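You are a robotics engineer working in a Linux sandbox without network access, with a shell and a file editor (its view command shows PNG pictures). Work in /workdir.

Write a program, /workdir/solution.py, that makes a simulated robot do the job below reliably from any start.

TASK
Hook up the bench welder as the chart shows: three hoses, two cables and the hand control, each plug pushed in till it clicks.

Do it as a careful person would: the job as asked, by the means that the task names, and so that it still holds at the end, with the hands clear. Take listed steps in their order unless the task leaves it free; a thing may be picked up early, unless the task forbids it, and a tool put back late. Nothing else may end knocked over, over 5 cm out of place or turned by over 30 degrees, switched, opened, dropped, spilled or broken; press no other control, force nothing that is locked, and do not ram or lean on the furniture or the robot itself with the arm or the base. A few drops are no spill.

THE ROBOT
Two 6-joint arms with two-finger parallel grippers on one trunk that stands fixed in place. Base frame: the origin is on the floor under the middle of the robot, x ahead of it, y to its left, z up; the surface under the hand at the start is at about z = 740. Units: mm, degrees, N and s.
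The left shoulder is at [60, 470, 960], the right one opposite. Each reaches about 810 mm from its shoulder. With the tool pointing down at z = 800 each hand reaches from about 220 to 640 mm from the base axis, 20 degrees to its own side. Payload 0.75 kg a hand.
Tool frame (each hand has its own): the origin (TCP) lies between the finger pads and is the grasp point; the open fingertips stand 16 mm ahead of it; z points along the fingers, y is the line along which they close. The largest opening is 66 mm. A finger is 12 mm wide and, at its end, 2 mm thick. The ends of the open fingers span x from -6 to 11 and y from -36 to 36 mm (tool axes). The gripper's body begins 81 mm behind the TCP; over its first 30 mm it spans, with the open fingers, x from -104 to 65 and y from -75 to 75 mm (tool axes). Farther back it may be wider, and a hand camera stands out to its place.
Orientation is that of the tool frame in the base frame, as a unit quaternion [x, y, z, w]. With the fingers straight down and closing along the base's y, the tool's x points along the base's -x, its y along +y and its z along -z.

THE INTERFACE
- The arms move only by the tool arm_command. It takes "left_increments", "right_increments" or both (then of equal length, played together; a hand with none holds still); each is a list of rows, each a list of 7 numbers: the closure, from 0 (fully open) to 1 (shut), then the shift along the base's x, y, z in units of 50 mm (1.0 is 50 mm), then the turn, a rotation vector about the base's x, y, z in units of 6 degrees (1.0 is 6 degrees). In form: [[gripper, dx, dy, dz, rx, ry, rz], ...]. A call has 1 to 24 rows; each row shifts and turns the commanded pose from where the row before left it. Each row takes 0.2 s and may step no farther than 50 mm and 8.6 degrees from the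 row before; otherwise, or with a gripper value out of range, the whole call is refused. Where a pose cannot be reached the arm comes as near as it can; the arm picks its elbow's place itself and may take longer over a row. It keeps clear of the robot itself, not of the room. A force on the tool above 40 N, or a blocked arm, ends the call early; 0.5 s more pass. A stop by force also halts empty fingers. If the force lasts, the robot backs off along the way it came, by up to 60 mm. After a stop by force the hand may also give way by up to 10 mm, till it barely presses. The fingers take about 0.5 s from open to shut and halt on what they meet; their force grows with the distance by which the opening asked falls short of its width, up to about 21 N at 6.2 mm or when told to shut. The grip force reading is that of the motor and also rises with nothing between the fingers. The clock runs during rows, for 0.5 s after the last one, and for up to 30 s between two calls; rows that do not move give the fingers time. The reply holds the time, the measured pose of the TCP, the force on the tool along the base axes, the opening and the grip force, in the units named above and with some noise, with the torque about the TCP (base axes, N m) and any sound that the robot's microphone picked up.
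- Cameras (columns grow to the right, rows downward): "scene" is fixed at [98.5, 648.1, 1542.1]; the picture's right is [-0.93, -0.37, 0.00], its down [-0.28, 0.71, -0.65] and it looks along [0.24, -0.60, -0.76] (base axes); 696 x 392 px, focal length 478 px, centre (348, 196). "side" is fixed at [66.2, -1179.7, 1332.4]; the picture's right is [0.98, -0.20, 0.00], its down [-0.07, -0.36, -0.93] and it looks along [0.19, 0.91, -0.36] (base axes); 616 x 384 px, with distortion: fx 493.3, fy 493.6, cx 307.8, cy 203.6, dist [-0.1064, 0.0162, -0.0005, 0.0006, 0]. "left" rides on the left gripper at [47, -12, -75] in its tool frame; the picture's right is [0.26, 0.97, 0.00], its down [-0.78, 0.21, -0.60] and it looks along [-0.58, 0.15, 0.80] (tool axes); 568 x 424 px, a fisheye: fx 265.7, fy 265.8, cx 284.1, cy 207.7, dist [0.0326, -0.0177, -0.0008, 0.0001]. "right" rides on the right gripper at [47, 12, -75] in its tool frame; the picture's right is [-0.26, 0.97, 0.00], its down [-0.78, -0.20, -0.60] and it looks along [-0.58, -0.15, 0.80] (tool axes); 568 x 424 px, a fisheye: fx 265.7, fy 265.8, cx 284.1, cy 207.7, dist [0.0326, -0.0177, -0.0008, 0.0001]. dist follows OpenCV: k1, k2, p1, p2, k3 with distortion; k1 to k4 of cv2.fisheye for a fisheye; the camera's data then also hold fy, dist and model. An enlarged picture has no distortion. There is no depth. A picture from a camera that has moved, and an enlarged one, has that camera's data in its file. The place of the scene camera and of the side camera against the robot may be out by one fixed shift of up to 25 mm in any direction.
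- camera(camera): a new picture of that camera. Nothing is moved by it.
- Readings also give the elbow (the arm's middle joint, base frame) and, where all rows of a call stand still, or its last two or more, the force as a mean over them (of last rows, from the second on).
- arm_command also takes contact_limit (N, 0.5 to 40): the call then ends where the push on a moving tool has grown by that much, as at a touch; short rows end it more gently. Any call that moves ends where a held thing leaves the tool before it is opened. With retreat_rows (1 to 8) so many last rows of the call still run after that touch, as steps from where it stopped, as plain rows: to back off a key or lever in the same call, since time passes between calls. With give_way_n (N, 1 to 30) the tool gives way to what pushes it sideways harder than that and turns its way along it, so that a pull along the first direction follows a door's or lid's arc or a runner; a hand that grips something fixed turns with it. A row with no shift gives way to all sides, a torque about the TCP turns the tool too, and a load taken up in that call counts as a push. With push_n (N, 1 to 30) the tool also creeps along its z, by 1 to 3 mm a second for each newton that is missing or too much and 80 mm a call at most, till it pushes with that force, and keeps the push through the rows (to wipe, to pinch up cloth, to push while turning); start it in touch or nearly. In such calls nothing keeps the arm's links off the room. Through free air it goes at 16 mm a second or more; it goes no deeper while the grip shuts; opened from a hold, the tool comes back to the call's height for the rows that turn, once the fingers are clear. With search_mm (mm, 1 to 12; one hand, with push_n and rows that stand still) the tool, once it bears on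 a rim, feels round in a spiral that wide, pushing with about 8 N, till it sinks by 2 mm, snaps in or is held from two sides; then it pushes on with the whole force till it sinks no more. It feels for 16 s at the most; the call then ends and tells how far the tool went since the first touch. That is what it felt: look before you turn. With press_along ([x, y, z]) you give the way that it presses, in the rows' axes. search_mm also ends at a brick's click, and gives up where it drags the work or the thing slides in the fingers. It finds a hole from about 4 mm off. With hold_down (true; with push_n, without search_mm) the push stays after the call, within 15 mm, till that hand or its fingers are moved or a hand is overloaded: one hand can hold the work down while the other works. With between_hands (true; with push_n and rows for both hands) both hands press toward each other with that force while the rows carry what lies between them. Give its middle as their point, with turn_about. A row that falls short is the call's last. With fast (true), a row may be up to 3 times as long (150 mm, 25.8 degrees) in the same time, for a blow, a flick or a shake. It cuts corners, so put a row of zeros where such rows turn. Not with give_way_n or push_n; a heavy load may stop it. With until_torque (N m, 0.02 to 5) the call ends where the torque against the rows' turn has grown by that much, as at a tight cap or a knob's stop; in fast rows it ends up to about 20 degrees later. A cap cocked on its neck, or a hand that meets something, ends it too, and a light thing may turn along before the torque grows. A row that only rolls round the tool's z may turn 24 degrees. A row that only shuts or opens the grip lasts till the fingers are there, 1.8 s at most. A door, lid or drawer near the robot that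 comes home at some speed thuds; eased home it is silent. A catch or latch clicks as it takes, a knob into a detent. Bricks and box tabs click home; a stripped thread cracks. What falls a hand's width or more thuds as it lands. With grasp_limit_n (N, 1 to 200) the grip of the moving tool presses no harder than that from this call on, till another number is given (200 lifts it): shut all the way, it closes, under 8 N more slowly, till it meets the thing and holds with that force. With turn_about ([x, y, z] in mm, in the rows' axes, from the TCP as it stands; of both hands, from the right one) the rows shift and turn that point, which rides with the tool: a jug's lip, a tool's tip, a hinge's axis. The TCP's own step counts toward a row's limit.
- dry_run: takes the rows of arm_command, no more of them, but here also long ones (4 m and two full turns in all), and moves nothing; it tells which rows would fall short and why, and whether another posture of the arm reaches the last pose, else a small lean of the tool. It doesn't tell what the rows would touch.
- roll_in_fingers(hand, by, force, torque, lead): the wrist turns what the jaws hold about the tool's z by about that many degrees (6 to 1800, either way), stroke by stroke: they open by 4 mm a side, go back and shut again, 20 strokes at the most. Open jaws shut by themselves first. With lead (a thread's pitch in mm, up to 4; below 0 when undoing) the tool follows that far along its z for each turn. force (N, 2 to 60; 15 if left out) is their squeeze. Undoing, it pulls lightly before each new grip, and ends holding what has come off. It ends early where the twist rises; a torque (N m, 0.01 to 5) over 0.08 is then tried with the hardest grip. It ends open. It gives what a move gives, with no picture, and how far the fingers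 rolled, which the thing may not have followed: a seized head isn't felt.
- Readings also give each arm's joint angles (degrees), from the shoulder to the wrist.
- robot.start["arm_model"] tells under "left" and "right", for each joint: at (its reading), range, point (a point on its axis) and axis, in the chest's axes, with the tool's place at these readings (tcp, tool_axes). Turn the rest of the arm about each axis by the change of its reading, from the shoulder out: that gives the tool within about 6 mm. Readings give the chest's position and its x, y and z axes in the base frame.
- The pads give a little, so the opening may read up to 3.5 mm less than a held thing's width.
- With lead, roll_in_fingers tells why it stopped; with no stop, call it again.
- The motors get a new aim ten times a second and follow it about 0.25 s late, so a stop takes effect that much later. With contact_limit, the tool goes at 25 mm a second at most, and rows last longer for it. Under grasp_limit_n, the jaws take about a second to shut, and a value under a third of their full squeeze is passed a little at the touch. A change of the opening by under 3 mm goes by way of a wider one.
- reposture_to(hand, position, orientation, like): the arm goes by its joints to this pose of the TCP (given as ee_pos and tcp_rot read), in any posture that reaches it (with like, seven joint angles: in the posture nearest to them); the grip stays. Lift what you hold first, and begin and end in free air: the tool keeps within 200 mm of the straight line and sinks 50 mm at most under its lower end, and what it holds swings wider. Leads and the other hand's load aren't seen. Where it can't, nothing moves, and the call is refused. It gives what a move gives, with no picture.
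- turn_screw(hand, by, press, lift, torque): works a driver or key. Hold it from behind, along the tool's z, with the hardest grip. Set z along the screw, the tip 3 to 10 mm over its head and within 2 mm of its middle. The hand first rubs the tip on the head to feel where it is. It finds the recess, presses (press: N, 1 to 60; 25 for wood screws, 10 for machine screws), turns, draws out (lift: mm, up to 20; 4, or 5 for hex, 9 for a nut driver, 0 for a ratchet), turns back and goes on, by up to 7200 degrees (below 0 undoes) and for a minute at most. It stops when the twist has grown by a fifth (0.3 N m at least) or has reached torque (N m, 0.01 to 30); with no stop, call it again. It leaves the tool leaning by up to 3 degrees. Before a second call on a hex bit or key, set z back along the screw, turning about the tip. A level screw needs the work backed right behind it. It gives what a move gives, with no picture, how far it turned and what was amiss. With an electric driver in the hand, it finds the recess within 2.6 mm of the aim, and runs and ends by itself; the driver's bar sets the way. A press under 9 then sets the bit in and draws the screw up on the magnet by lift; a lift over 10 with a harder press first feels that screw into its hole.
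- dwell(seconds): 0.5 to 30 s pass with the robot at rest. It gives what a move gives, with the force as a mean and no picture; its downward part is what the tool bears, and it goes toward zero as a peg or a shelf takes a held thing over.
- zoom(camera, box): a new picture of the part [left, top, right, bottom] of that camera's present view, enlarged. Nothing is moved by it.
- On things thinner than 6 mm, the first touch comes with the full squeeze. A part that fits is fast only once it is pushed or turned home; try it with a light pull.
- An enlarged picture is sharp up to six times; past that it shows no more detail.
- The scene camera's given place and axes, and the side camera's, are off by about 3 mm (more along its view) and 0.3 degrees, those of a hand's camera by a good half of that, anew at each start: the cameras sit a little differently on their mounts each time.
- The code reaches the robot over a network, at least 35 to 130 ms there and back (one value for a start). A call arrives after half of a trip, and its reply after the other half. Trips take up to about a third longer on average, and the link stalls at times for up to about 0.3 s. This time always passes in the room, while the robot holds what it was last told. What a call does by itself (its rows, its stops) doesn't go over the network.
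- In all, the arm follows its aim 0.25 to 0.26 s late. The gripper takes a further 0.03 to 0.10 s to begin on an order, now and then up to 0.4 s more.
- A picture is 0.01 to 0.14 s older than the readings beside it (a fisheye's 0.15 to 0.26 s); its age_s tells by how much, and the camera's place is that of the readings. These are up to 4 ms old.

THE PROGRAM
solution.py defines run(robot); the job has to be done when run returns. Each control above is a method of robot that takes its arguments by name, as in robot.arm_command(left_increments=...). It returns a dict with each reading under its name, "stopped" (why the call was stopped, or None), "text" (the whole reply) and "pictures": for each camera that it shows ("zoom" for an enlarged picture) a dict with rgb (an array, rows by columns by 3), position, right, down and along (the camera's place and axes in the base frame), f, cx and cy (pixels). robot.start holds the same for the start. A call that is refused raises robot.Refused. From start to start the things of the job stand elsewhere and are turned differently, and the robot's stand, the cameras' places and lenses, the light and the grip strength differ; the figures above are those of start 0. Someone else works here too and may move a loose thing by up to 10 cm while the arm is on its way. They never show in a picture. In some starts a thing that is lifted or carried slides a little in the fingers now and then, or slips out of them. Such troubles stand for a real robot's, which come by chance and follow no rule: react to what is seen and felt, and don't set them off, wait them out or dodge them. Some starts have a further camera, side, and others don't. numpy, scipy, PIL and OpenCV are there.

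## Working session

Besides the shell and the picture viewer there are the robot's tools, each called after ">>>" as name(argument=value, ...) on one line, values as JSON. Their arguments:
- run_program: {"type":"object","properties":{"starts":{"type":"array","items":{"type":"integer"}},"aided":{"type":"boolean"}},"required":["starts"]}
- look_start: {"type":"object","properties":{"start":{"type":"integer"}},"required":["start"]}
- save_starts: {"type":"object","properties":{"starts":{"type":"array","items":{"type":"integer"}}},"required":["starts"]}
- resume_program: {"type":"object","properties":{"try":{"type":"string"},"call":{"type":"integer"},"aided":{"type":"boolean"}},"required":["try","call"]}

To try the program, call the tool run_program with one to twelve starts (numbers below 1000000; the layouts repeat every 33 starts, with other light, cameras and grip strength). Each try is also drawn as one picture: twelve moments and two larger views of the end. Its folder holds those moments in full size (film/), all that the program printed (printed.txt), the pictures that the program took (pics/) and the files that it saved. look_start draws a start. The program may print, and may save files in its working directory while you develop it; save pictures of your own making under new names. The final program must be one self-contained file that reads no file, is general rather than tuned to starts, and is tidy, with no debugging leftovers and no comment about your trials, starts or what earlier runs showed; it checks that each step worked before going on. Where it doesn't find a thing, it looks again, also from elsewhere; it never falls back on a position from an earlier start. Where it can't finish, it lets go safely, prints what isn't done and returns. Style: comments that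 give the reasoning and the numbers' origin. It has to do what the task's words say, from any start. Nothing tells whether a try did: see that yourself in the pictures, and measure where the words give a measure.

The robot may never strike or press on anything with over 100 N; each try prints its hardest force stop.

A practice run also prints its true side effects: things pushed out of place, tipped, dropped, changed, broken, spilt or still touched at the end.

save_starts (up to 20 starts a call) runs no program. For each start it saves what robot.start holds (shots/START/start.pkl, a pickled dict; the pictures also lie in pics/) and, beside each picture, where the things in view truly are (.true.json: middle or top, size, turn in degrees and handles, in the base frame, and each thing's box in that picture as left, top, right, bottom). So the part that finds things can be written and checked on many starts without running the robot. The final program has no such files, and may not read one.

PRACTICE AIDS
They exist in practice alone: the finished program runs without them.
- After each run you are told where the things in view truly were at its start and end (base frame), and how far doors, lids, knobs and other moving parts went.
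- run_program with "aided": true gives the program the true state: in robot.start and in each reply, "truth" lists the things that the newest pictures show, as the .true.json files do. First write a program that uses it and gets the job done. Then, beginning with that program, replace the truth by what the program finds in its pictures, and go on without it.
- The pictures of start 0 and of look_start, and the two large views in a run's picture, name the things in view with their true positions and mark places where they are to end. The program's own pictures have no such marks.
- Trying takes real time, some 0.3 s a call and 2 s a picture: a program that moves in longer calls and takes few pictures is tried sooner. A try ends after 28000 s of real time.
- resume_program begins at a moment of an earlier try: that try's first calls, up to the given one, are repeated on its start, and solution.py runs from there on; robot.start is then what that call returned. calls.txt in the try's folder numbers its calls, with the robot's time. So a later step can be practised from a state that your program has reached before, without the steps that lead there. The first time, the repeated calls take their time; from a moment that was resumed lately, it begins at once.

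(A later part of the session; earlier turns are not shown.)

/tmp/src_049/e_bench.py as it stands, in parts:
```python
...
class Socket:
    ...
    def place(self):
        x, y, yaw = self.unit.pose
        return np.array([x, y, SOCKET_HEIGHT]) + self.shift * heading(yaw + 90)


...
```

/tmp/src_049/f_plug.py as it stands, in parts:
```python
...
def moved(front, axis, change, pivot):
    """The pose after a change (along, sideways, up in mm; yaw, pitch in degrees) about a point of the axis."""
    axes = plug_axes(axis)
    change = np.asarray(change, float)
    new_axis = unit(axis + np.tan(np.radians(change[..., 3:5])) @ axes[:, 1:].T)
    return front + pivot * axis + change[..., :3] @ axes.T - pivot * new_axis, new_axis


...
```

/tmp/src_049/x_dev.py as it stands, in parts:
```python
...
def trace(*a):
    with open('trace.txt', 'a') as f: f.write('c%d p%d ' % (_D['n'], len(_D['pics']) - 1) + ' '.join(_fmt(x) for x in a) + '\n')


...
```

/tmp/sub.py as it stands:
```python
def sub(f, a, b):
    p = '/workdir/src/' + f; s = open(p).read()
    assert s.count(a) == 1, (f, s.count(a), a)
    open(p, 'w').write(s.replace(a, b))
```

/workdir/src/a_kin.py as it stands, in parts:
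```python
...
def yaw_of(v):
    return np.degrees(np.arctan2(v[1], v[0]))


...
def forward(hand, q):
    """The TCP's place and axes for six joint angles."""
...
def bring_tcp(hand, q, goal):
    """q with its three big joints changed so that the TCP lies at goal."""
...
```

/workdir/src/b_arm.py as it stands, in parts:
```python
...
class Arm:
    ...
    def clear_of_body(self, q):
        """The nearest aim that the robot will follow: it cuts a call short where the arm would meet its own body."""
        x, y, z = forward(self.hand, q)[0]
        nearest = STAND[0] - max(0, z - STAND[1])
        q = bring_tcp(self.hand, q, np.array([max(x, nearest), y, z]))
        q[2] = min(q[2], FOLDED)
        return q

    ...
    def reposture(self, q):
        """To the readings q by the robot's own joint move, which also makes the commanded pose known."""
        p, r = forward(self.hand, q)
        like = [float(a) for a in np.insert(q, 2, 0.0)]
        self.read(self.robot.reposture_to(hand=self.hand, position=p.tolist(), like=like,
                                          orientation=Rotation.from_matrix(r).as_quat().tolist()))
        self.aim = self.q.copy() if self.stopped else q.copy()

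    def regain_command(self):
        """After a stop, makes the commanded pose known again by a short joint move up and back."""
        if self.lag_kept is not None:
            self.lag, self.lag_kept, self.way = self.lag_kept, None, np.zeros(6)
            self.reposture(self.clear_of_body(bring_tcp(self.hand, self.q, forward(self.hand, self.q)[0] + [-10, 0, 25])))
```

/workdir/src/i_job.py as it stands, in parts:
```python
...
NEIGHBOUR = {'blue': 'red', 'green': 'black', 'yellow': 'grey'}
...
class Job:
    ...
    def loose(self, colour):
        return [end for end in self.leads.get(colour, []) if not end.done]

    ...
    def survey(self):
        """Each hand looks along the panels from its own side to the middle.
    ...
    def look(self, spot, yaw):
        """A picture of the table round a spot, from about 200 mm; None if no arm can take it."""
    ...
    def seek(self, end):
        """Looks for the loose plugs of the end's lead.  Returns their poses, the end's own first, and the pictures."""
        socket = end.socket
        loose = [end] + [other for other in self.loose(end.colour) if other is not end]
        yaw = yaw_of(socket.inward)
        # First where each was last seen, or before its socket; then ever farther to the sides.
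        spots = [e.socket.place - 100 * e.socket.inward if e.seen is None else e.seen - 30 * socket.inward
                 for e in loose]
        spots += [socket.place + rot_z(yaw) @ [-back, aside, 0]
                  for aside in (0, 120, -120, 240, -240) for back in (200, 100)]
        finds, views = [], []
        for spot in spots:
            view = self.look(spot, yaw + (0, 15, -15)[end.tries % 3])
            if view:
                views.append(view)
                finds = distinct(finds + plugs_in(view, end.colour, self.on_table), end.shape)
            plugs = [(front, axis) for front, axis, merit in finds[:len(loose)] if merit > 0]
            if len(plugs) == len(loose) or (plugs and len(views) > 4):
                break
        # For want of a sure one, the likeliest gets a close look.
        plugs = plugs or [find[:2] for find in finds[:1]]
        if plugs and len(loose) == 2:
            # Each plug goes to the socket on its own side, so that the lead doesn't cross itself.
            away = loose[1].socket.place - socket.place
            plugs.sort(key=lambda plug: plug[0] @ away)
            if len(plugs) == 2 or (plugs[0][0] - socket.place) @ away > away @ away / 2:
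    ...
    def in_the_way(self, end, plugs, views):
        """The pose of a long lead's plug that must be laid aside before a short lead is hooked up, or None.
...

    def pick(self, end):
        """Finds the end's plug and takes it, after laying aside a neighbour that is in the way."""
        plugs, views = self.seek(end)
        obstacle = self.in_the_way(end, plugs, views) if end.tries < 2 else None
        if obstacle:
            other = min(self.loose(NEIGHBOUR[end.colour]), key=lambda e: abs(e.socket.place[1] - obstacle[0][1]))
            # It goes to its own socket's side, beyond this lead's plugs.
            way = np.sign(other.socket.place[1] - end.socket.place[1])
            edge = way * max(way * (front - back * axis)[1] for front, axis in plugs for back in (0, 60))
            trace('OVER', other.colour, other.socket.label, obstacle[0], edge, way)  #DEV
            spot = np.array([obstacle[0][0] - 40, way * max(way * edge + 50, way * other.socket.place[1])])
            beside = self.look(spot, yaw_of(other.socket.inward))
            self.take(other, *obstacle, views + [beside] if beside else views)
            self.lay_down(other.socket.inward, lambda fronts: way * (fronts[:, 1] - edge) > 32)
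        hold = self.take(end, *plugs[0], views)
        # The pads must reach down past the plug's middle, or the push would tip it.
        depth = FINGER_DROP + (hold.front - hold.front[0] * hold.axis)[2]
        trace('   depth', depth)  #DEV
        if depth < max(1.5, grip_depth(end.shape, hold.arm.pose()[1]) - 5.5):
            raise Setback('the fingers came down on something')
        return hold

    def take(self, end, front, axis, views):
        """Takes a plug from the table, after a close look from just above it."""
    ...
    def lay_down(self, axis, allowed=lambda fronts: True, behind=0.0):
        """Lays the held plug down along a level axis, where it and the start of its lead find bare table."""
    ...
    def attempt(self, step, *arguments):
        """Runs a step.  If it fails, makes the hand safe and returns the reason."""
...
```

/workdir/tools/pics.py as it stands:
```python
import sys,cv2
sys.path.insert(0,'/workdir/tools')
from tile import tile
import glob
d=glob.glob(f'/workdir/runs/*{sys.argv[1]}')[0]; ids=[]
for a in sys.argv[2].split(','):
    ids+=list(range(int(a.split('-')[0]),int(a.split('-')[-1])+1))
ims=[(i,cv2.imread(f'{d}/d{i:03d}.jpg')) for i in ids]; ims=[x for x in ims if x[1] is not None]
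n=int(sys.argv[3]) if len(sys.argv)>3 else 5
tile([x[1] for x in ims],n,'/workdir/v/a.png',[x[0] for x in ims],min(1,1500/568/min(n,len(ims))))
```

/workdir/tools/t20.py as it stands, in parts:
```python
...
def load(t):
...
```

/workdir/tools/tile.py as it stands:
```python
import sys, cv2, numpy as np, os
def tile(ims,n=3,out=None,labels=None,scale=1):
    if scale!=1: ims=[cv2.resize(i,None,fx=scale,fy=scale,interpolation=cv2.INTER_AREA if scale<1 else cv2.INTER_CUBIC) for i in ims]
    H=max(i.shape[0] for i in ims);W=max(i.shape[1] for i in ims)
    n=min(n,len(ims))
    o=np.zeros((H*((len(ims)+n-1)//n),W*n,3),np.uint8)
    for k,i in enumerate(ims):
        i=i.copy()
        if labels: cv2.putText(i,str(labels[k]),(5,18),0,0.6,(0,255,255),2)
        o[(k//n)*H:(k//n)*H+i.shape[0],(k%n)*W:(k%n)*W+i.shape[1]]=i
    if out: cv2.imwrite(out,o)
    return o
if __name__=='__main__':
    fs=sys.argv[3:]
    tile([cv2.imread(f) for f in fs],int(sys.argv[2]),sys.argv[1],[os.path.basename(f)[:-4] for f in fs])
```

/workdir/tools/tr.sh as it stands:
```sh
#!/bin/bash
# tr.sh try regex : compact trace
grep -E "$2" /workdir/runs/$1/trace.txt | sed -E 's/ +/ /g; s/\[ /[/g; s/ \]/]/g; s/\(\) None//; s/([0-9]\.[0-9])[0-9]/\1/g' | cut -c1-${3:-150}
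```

View /workdir/v/a.png

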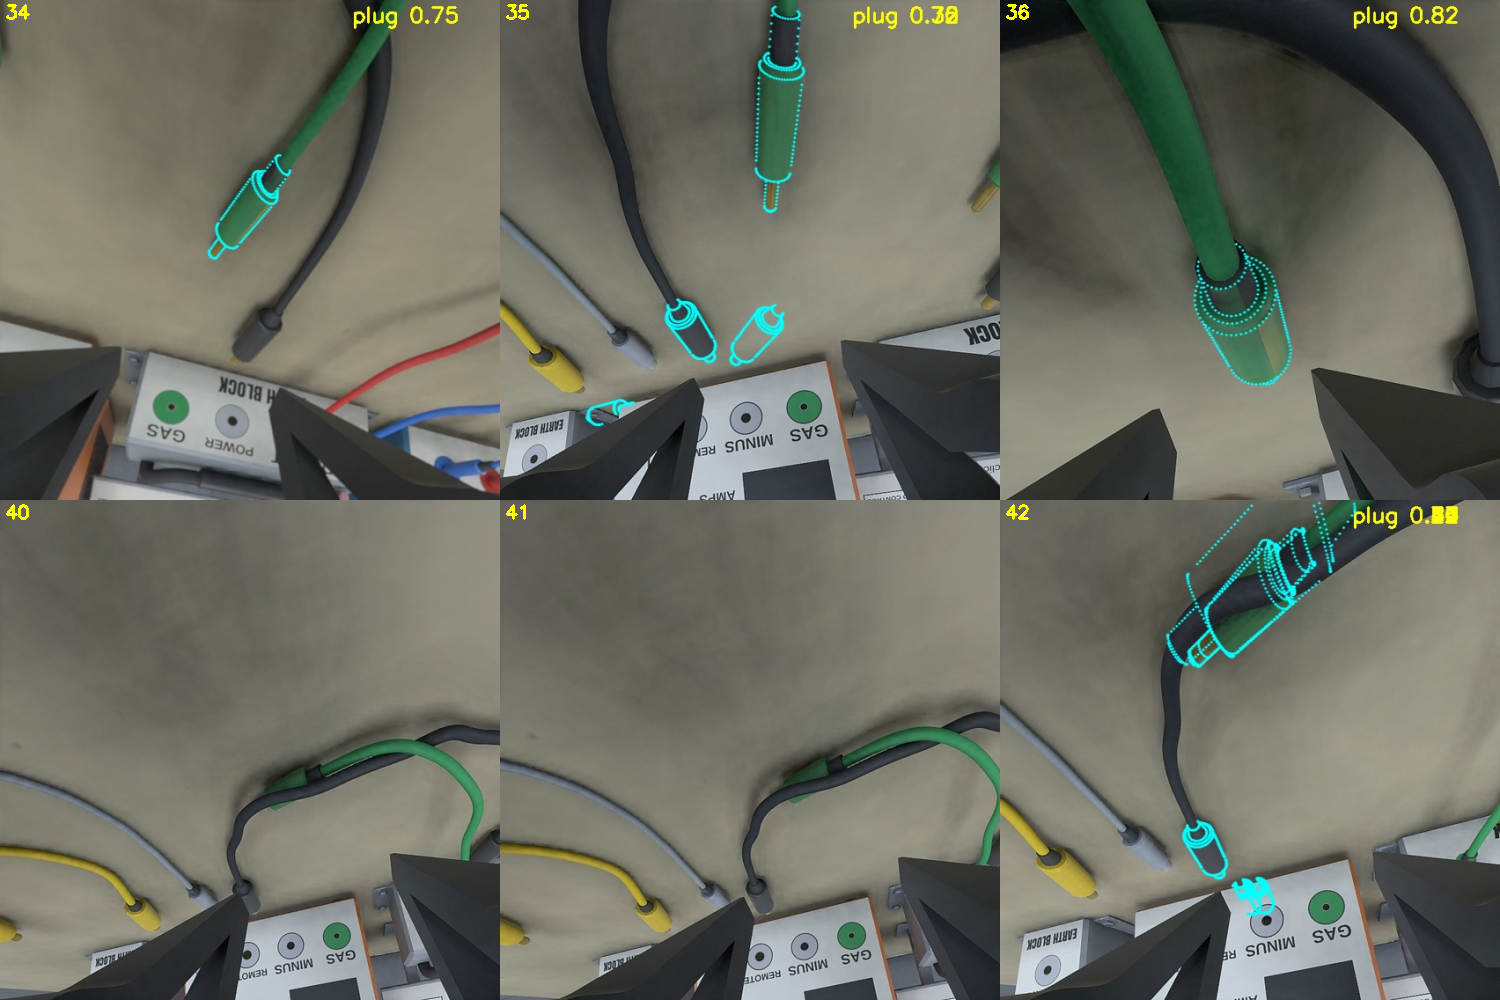

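```bash
cd /workdir; python3 - <<'E'
import glob,re,collections,json,numpy as np
num=r'-?\d+\.?\d*(?:e-?\d+)?'
# socket places per layout from traces; plug places from truth
sock={}
for f in sorted(glob.glob('runs/0[34]*/trace.txt')):
    s=int(f.split('start')[1].split('/')[0].split('_')[0])%33
    for l in open(f):
        if '=====' in l:
            v=list(map(float,re.findall(num,l[l.index('['):])))
            sock.setdefault(s,{}).setdefault(l.split()[3],{})[round(v[1]/25)]=v
for s in range(33):
    th={}
    for f in glob.glob(f'shots/{s}/pics/*.true.json'):
        for t in json.load(open(f))['things']:
            if 'plug' in t['name']: th[(t['name'].split()[0],tuple(t['centre']))]=t
    row=[]
    for c in ('blue','green','yellow'):
        pl=sorted([k[1] for k in th if k[0]==c],key=lambda p:-p[1])
        so=sorted(sock.get(s,{}).get(c,{}).values(),key=lambda p:-p[1])
        if len(pl)==2 and so: row.append('%s %4.0f %4.0f'%(c[0],so[0][0]-pl[0][0],so[-1][0]-pl[1][0]))
        else: row.append(c[0]+' ?%d'%len(pl))
    print(s,' | '.join(row))
E
```

```text
0 b   70   49 | g   77   70 | y   77   70
1 b  131   86 | g   51   56 | y  154  171
2 b   70  145 | g   57  114 | y   78   83
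3 b  107   46 | g  107  115 | y   63   86
4 b  129  110 | g  119   89 | y  128  102
5 b  112  127 | g  125   74 | y  111  100
6 b  251  137 | g   87  124 | y  142  152
7 b  109   68 | g   99   93 | y  135  124
8 b  135  137 | g  137  133 | y  107  166
9 b   76   76 | g  128   62 | y  108  175
10 b  128   96 | g   60   44 | y   98  119
11 b   76   84 | g  110  109 | y  185  146
12 b   83   85 | g   60   40 | y  173  118
13 b  133   87 | g   57   87 | y   78   94
14 b   87   97 | g  137  170 | y   69  117
15 b   67   46 | g   46   91 | y   84  160
16 b  139  127 | g   55   98 | y   77  160
17 b  159   86 | g  103  124 | y   97  164
18 b   60  132 | g  126  109 | y  109  164
19 b   47   43 | g  106   84 | y   46   81
20 b   57   58 | g   84   43 | y  161  172
21 b  103  100 | g   25   55 | y   58   96
22 b  111  112 | g   85   66 | y  172   97
23 b   74   76 | g  105   90 | y   64  118
24 b  181  129 | g   98  122 | y  156  161
25 b   99  169 | g   65   72 | y  102  134
26 b  116   90 | g  112  142 | y  166  156
27 b   81   46 | g   98   84 | y  114   85
28 b   74  113 | g  109   75 | y   53  115
29 b  106   79 | g  143  111 | y  161  102
30 b   99   42 | g  123   72 | y  168  142
31 b  184  187 | g   79   98 | y  130  123
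32 b  106   80 | g  145  112 | y  113   47
```

```bash
cd /tmp; cat > p52.py <<'E'
from sub import sub
sub('i_job.py','''        # First where each was last seen, or before its socket; then ever farther to the sides.
        spots = [e.socket.place - 100 * e.socket.inward if e.seen is None else e.seen - 30 * socket.inward
                 for e in loose]
''','''        # First where each was last seen, or before its socket; then the foot of its panel, where a plug is hard to
        # tell from the lettering, from nearer; then ever farther to the sides.
        spots = [e.socket.place - 100 * e.socket.inward if e.seen is None else e.seen - 30 * socket.inward
                 for e in loose]
        spots += [e.socket.place - 30 * e.socket.inward for e in loose]
''')
sub('i_job.py','''(plugs and len(views) > 4):''','''(plugs and len(views) > 6):''')
sub('i_job.py','''    def pick(self, end):
        """Finds the end's plug and takes it, after laying aside a neighbour that is in the way."""
        plugs, views = self.seek(end)
        obstacle = self.in_the_way(end, plugs, views) if end.tries < 2 else None
        if obstacle:
            other = min(self.loose(NEIGHBOUR[end.colour]), key=lambda e: abs(e.socket.place[1] - obstacle[0][1]))
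            # It goes to its own socket's side, beyond this lead's plugs.
            way = np.sign(other.socket.place[1] - end.socket.place[1])
            edge = way * max(way * (front - back * axis)[1] for front, axis in plugs for back in (0, 60))
            trace('OVER', other.colour, other.socket.label, obstacle[0], edge, way)  #DEV
            spot = np.array([obstacle[0][0] - 40, way * max(way * edge + 50, way * other.socket.place[1])])
            beside = self.look(spot, yaw_of(other.socket.inward))
            self.take(other, *obstacle, views + [beside] if beside else views)
            self.lay_down(other.socket.inward, lambda fronts: way * (fronts[:, 1] - edge) > 32)
        hold''','''    def lay_aside(self, end, obstacle, plugs, views):
        """Moves a long lead's plug to its own socket's side, beyond the plugs of the end's short lead."""
        other = min(self.loose(NEIGHBOUR[end.colour]), key=lambda e: abs(e.socket.place[1] - obstacle[0][1]))
        way = np.sign(other.socket.place[1] - end.socket.place[1])
        edge = way * max(way * (front - back * axis)[1] for front, axis in plugs for back in (0, 60))
        trace('OVER', other.colour, other.socket.label, obstacle[0], edge, way)  #DEV
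        spot = np.array([obstacle[0][0] - 40, way * max(way * edge + 50, way * other.socket.place[1])])
        beside = self.look(spot, yaw_of(other.socket.inward))
        self.take(other, *obstacle, views + [beside] if beside else views)
        self.lay_down(other.socket.inward, lambda fronts: way * (fronts[:, 1] - edge) > 32)

    def bring_forward(self, end, plugs, views):
        """Lays the plug at a short lead's other end 100 mm before its socket, if it lies over 150 mm back.

        So far back, the lead may pass under the long one's loop; hooking up one end straightens it, and the loop
        would slide right onto the other plug.  Returns whether the plug was moved."""
        if len(plugs) < 2 or len(self.loose(NEIGHBOUR.get(end.colour))) < 2:
            return False
        other = next(e for e in self.loose(end.colour) if e is not end)
        socket = other.socket
        if (socket.place - plugs[1][0]) @ socket.inward < 150:
            return False
        trace('FORWARD')  #DEV
        self.take(other, *plugs[1], views)
        self.lay_down(socket.inward, lambda fronts: np.linalg.norm((fronts - socket.place)[:, :2], axis=1) < 102)
        return True

    def pick(self, end):
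        """Finds the end's plug and takes it, after moving what would be in the way."""
        plugs, views = self.seek(end)
        obstacle = self.in_the_way(end, plugs, views) if end.tries < 2 else None
        if obstacle:
            self.lay_aside(end, obstacle, plugs, views)
        elif not end.tries and self.bring_forward(end, plugs, views):
            plugs, views = self.seek(end)
        hold''')
sub('b_arm.py','''            self.reposture(self.clear_of_body(bring_tcp(self.hand, self.q, forward(self.hand, self.q)[0] + [-10, 0, 25])))
''','''            goal = forward(self.hand, self.q)[0] + [-10, 0, 25]
            self.reposture(self.clear_of_body(bring_tcp(self.hand, self.q, goal)))
''')
E
python3 p52.py; cd /workdir; cat > src/x_resume.py <<'E'

_init=Job.__init__
def _init2(self,robot):
    _init(self,robot)
    for c in ('blue','red','yellow','grey'): del self.leads[c]
Job.__init__=_init2
def _run2(self):
    self.survey()
    for colour in self.leads:
        while any(end.tries < 2 for end in self.loose(colour)):
            end = min(self.loose(colour), key=lambda end: end.tries)
            self.attempt(self.connect, end); end.tries += 1
    print([(e.done,e.tries) for l in self.leads.values() for e in l])
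Job.run=_run2
E
./build.sh
```

```text
1747 solution.py
```

>>> run_program(starts=[476,773,509,707])

```text
start 476: the program ran to its end; ended at 501 s after 192 calls; force stops 1, the hardest at 63 N; side effects: tig welder minus plug is still touched; tig black lead is still touched; picture: runs/052_start476/film.png
truly, at the start (base frame, mm): blue hose middle [345.0, 208.0, 746.0]; blue plug middle [431.0, 267.0, 748.0], turned -93.0 degrees; blue plug middle [419.0, 141.0, 748.0], turned -91.0 degrees; red hose middle [358.0, 208.0, 744.0]; red plug middle [471.0, 339.0, 748.0], turned -85.0 degrees; red plug middle [484.0, 89.0, 748.0], turned -89.0 degrees; green hose middle [285.0, -37.0, 747.0]; green plug middle [376.0, -7.0, 748.0], turned -108.0 degrees; green plug middle [342.0, -113.0, 747.0], turned -107.0 degrees; black cable middle [330.0, -72.0, 747.0]; black plug middle [455.0, 34.0, 751.0], turned -95.0 degrees; black plug middle [438.0, -197.0, 751.0], turned -95.0 degrees; yellow cable middle [339.0, -355.0, 745.0]; yellow plug middle [441.0, -322.0, 751.0], turned -112.0 degrees; yellow plug middle [389.0, -450.0, 751.0], turned -112.0 degrees; grey lead middle [319.0, -266.0, 745.0]
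truly, at the end (base frame, mm): blue hose middle [345.0, 208.0, 746.0]; blue plug middle [431.0, 267.0, 748.0], turned -93.0 degrees; blue plug middle [419.0, 141.0, 748.0], turned -91.0 degrees; red hose middle [358.0, 208.0, 744.0]; red plug middle [471.0, 339.0, 748.0], turned -85.0 degrees; red plug middle [484.0, 90.0, 748.0], turned -87.0 degrees; green hose middle [431.0, -64.0, 806.0]; green plug middle [507.0, -15.0, 796.0], turned -89.0 degrees; green plug middle [508.0, -127.0, 795.0], turned -92.0 degrees; black cable middle [346.0, -114.0, 850.0]; black plug middle [503.0, 43.0, 796.0], turned -85.0 degrees; black plug middle [211.0, -298.0, 925.0], turned 146.0 degrees; yellow cable middle [339.0, -355.0, 745.0]; yellow plug middle [441.0, -322.0, 751.0], turned -112.0 degrees; yellow plug middle [389.0, -450.0, 751.0], turned -112.0 degrees; grey lead middle [321.0, -272.0, 745.0]
[(True, 1), (True, 1), (True, 1), (False, 2)]

start 773: the program ran to its end; ended at 426 s after 177 calls; force stops 0; side effects: none; picture: runs/052_start773/film.png
truly, at the start (base frame, mm): blue hose middle [345.0, 208.0, 746.0]; blue plug middle [431.0, 267.0, 748.0], turned -93.0 degrees; blue plug middle [419.0, 141.0, 748.0], turned -91.0 degrees; red hose middle [358.0, 208.0, 744.0]; red plug middle [470.0, 339.0, 748.0], turned -85.0 degrees; red plug middle [484.0, 89.0, 748.0], turned -89.0 degrees; green hose middle [285.0, -37.0, 747.0]; green plug middle [376.0, -7.0, 748.0], turned -108.0 degrees; green plug middle [342.0, -113.0, 747.0], turned -107.0 degrees; black cable middle [330.0, -72.0, 747.0]; black plug middle [455.0, 34.0, 751.0], turned -95.0 degrees; black plug middle [438.0, -197.0, 751.0], turned -95.0 degrees;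 yellow cable middle [339.0, -355.0, 745.0]; yellow plug middle [441.0, -322.0, 751.0], turned -112.0 degrees; yellow plug middle [389.0, -450.0, 751.0], turned -112.0 degrees; grey lead middle [319.0, -266.0, 745.0]
truly, at the end (base frame, mm): blue hose middle [345.0, 208.0, 746.0]; blue plug middle [431.0, 267.0, 748.0], turned -93.0 degrees; blue plug middle [419.0, 141.0, 748.0], turned -91.0 degrees; red hose middle [358.0, 208.0, 744.0]; red plug middle [470.0, 339.0, 748.0], turned -85.0 degrees; red plug middle [483.0, 94.0, 748.0], turned -85.0 degrees; green hose middle [431.0, -71.0, 789.0]; green plug middle [508.0, -15.0, 795.0], turned -89.0 degrees; green plug middle [508.0, -128.0, 795.0], turned -90.0 degrees; black cable middle [405.0, -85.0, 790.0]; black plug middle [503.0, 45.0, 795.0], turned -90.0 degrees; black plug middle [503.0, -186.0, 795.0], turned -89.0 degrees; yellow cable middle [339.0, -355.0, 745.0]; yellow plug middle [441.0, -322.0, 751.0], turned -112.0 degrees; yellow plug middle [389.0, -450.0, 751.0], turned -112.0 degrees; grey lead middle [319.0, -266.0, 745.0]
[(True, 1), (True, 1), (True, 1), (True, 1)]

start 509: the program ran to its end; ended at 647 s after 203 calls; force stops 0; side effects: none; picture: runs/052_start509/film.png
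truly, at the start (base frame, mm): blue hose middle [345.0, 208.0, 746.0]; blue plug middle [431.0, 267.0, 748.0], turned -93.0 degrees; blue plug middle [419.0, 141.0, 748.0], turned -91.0 degrees; red hose middle [358.0, 208.0, 744.0]; red plug middle [470.0, 339.0, 748.0], turned -85.0 degrees; red plug middle [484.0, 89.0, 748.0], turned -89.0 degrees; green hose middle [285.0, -37.0, 747.0]; green plug middle [376.0, -7.0, 748.0], turned -108.0 degrees; green plug middle [342.0, -113.0, 747.0], turned -107.0 degrees; black cable middle [330.0, -72.0, 747.0]; black plug middle [455.0, 34.0, 751.0], turned -95.0 degrees; black plug middle [438.0, -197.0, 751.0], turned -95.0 degrees; yellow cable middle [339.0, -355.0, 745.0]; yellow plug middle [441.0, -322.0, 751.0], turned -112.0 degrees; yellow plug middle [389.0, -450.0, 751.0], turned -112.0 degrees; grey lead middle [319.0, -266.0, 745.0]
truly, at the end (base frame, mm): blue hose middle [345.0, 208.0, 746.0]; blue plug middle [431.0, 267.0, 748.0], turned -93.0 degrees; blue plug middle [419.0, 141.0, 748.0], turned -91.0 degrees; red hose middle [358.0, 208.0, 744.0]; red plug middle [470.0, 339.0, 748.0], turned -85.0 degrees; red plug middle [484.0, 89.0, 748.0], turned -89.0 degrees; green hose middle [431.0, -69.0, 789.0]; green plug middle [508.0, -15.0, 795.0], turned -90.0 degrees; green plug middle [508.0, -128.0, 795.0], turned -90.0 degrees; black cable middle [384.0, -108.0, 787.0]; black plug middle [494.0, 16.0, 756.0], turned -76.0 degrees; black plug middle [503.0, -186.0, 795.0], turned -89.0 degrees; yellow cable middle [339.0, -355.0, 745.0]; yellow plug middle [441.0, -322.0, 751.0], turned -112.0 degrees; yellow plug middle [389.0, -450.0, 751.0], turned -112.0 degrees; grey lead middle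 [321.0, -271.0, 745.0]
[(True, 1), (True, 1), (False, 2), (True, 1)]

start 707: the program ran to its end; ended at 916 s after 228 calls; force stops 0; side effects: none; picture: runs/052_start707/film.png
truly, at the start (base frame, mm): blue hose middle [345.0, 208.0, 746.0]; blue plug middle [431.0, 267.0, 748.0], turned -93.0 degrees; blue plug middle [419.0, 141.0, 748.0], turned -91.0 degrees; red hose middle [358.0, 208.0, 744.0]; red plug middle [471.0, 339.0, 748.0], turned -85.0 degrees; red plug middle [484.0, 89.0, 748.0], turned -89.0 degrees; green hose middle [285.0, -37.0, 747.0]; green plug middle [376.0, -7.0, 748.0], turned -108.0 degrees; green plug middle [342.0, -113.0, 747.0], turned -107.0 degrees; black cable middle [330.0, -72.0, 747.0]; black plug middle [455.0, 34.0, 751.0], turned -95.0 degrees; black plug middle [438.0, -197.0, 751.0], turned -95.0 degrees; yellow cable middle [339.0, -355.0, 745.0]; yellow plug middle [441.0, -322.0, 751.0], turned -112.0 degrees; yellow plug middle [389.0, -450.0, 751.0], turned -112.0 degrees; grey lead middle [319.0, -266.0, 745.0]
truly, at the end (base frame, mm): blue hose middle [345.0, 208.0, 746.0]; blue plug middle [431.0, 267.0, 748.0], turned -93.0 degrees; blue plug middle [419.0, 141.0, 748.0], turned -91.0 degrees; red hose middle [358.0, 208.0, 744.0]; red plug middle [471.0, 339.0, 748.0], turned -85.0 degrees; red plug middle [484.0, 95.0, 748.0], turned -85.0 degrees; green hose middle [431.0, -69.0, 790.0]; green plug middle [508.0, -15.0, 795.0], turned -90.0 degrees; green plug middle [508.0, -128.0, 795.0], turned -90.0 degrees; black cable middle [403.0, -89.0, 792.0]; black plug middle [503.0, 45.0, 794.0], turned -91.0 degrees; black plug middle [503.0, -187.0, 795.0],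 turned -89.0 degrees; yellow cable middle [339.0, -355.0, 745.0]; yellow plug middle [441.0, -322.0, 751.0], turned -112.0 degrees; yellow plug middle [389.0, -450.0, 751.0], turned -112.0 degrees; grey lead middle [319.0, -266.0, 745.0]
[(True, 1), (True, 1), (True, 1), (True, 2)]
```

```bash
cd /workdir; for s in 476 773 509 707; do echo "--- $s"; tools/tr.sh 052_start$s 'SETBACK|SIDESTEP|OVER|FORW|ROLL|DRAWN|=====|close |lay down|EVENT.*(pop|thud|stopped|force|outside)' 110; done
```

```text
--- 476
c29 p11 ===== green GAS try 0 [512.6 -19.5 795.]
c32 p12 FORWARD
c35 p13 close green [344.6 -120.8 745.6] -17.9 -0.3 support 0.8
c41 p13 lay down [344.6 -120.8 745.6] [419.5 -131.5 747.3] [111.4 112.3 113.8]
c52 p15 close green [371.6 -1.9 745.1] 19.7 -6.8 support 0.8
c52 p15 SIDESTEP [0.3 -0.9 -0.]
c76 p18 ===== green GAS try 0 [511.4 -132.1 795.]
c81 p20 close green [380.6 -151.0 745.5] -50.7 -0.5 support 0.7
c111 p24 ===== black POWER try 0 [513.2 40.5 795.]
c128 p29 close black [495.2 68.7 749.6] 14.1 -0.6 support 0.6
c128 p29 SIDESTEP [0.2 -0.9 -0.]
c153 p32 ===== black MINUS try 0 [510.9 -190.1 795.]
c161 p35 close black [493.9 -219.7 742.5] 22.4 -28.2 support 0.6
c169 p36 SETBACK the plug lies badly in the fingers
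c171 p36 lay down [493.9 -219.7 742.5] [449.1 -199.3 750.8] [76.3 77.0 78.2]
c176 p36 ===== black MINUS try 1 [510.9 -190.1 795.]
c192 p43 EVENT None stopped in row 9 (right hand): the force on the tool passed its limit at 63 N (the reading
c192 p43 SETBACK the arm was stopped
--- 773
c29 p11 ===== green GAS try 0 [513.2 -22.0 795.]
c32 p12 FORWARD
c35 p13 close green [344.3 -121.3 746.4] -17.7 -0.7 support 0.7
c41 p13 lay down [344.3 -121.3 746.4] [418.9 -152.3 747.3] [116.0 116.2 123.3]
c52 p15 close green [371.5 -11.8 745.2] 23.8 -6.7 support 0.7
c52 p15 SIDESTEP [0.4 -0.9 -0.]
c76 p18 ===== green GAS try 0 [511.5 -134.7 795.]
c81 p20 close green [392.0 -149.7 747.2] -42.6 -0.0 support 0.7
c104 p23 ===== black POWER try 0 [514.1 37.9 795.]
c121 p28 close black [495.4 67.4 748.6] 7.4 -0.1 support 0.7
c121 p28 SIDESTEP [0.1 -0.9 -0.]
c146 p31 ===== black MINUS try 0 [510.7 -192.7 795.]
c154 p34 close black [494.3 -218.5 749.1] 23.3 -19.6 support 0.6
--- 509
c29 p11 ===== green GAS try 0 [513.5 -21.4 795.]
c32 p12 FORWARD
c35 p13 close green [344.7 -120.9 746.5] -17.6 -0.6 support 0.8
c41 p13 lay down [344.7 -120.9 746.5] [420.1 -91.7 747.3] [109.0 115.6 116.8]
c54 p16 close green [395.3 17.7 745.1] 2.8 -7.1 support 0.8
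c54 p16 SIDESTEP [0.0 -1. -0.]
c79 p19 ===== green GAS try 0 [512.1 -134.1 795.]
c84 p21 close green [378.5 -145.7 746.8] -52.1 -0.2 support 0.7
c107 p24 ===== black POWER try 0 [514.2 38.5 795.]
c127 p31 SETBACK the plug was not found
c127 p31 ===== black MINUS try 0 [511.4 -192.1 795.]
c149 p39 close black [492.2 -240.8 749.5] 11.3 -0.2 support 0.7
c173 p42 ===== black POWER try 1 [514.2 38.5 795.]
c203 p55 SETBACK the plug was not found
--- 707
c29 p11 ===== green GAS try 0 [513.1 -20.7 795.]
c32 p12 FORWARD
c35 p13 close green [345.1 -120.9 746.0] -18.0 -0.2 support 0.7
c41 p13 lay down [345.1 -120.9 746.0] [419.7 -151.8 747.3] [116.4 118.5 123.4]
c52 p15 close green [370.3 -12.8 745.1] 24.9 -6.3 support 0.7
c52 p15 SIDESTEP [0.4 -0.9 -0.]
c77 p18 ===== green GAS try 0 [511.6 -133.3 795.]
c82 p20 close green [391.3 -150.5 746.1] -43.8 -0.9 support 0.7
c106 p23 ===== black POWER try 0 [513.8 39.2 795.]
c123 p28 close black [495.8 58.3 749.0] 0.5 -0.1 support 0.7
c147 p31 ===== black MINUS try 0 [510.9 -191.3 795.]
c174 p43 SETBACK the plug was not found
c174 p43 ===== black MINUS try 1 [510.9 -191.3 795.]
c205 p57 close black [493.1 -222.0 749.4] 24.1 -20.4 support 0.5
```

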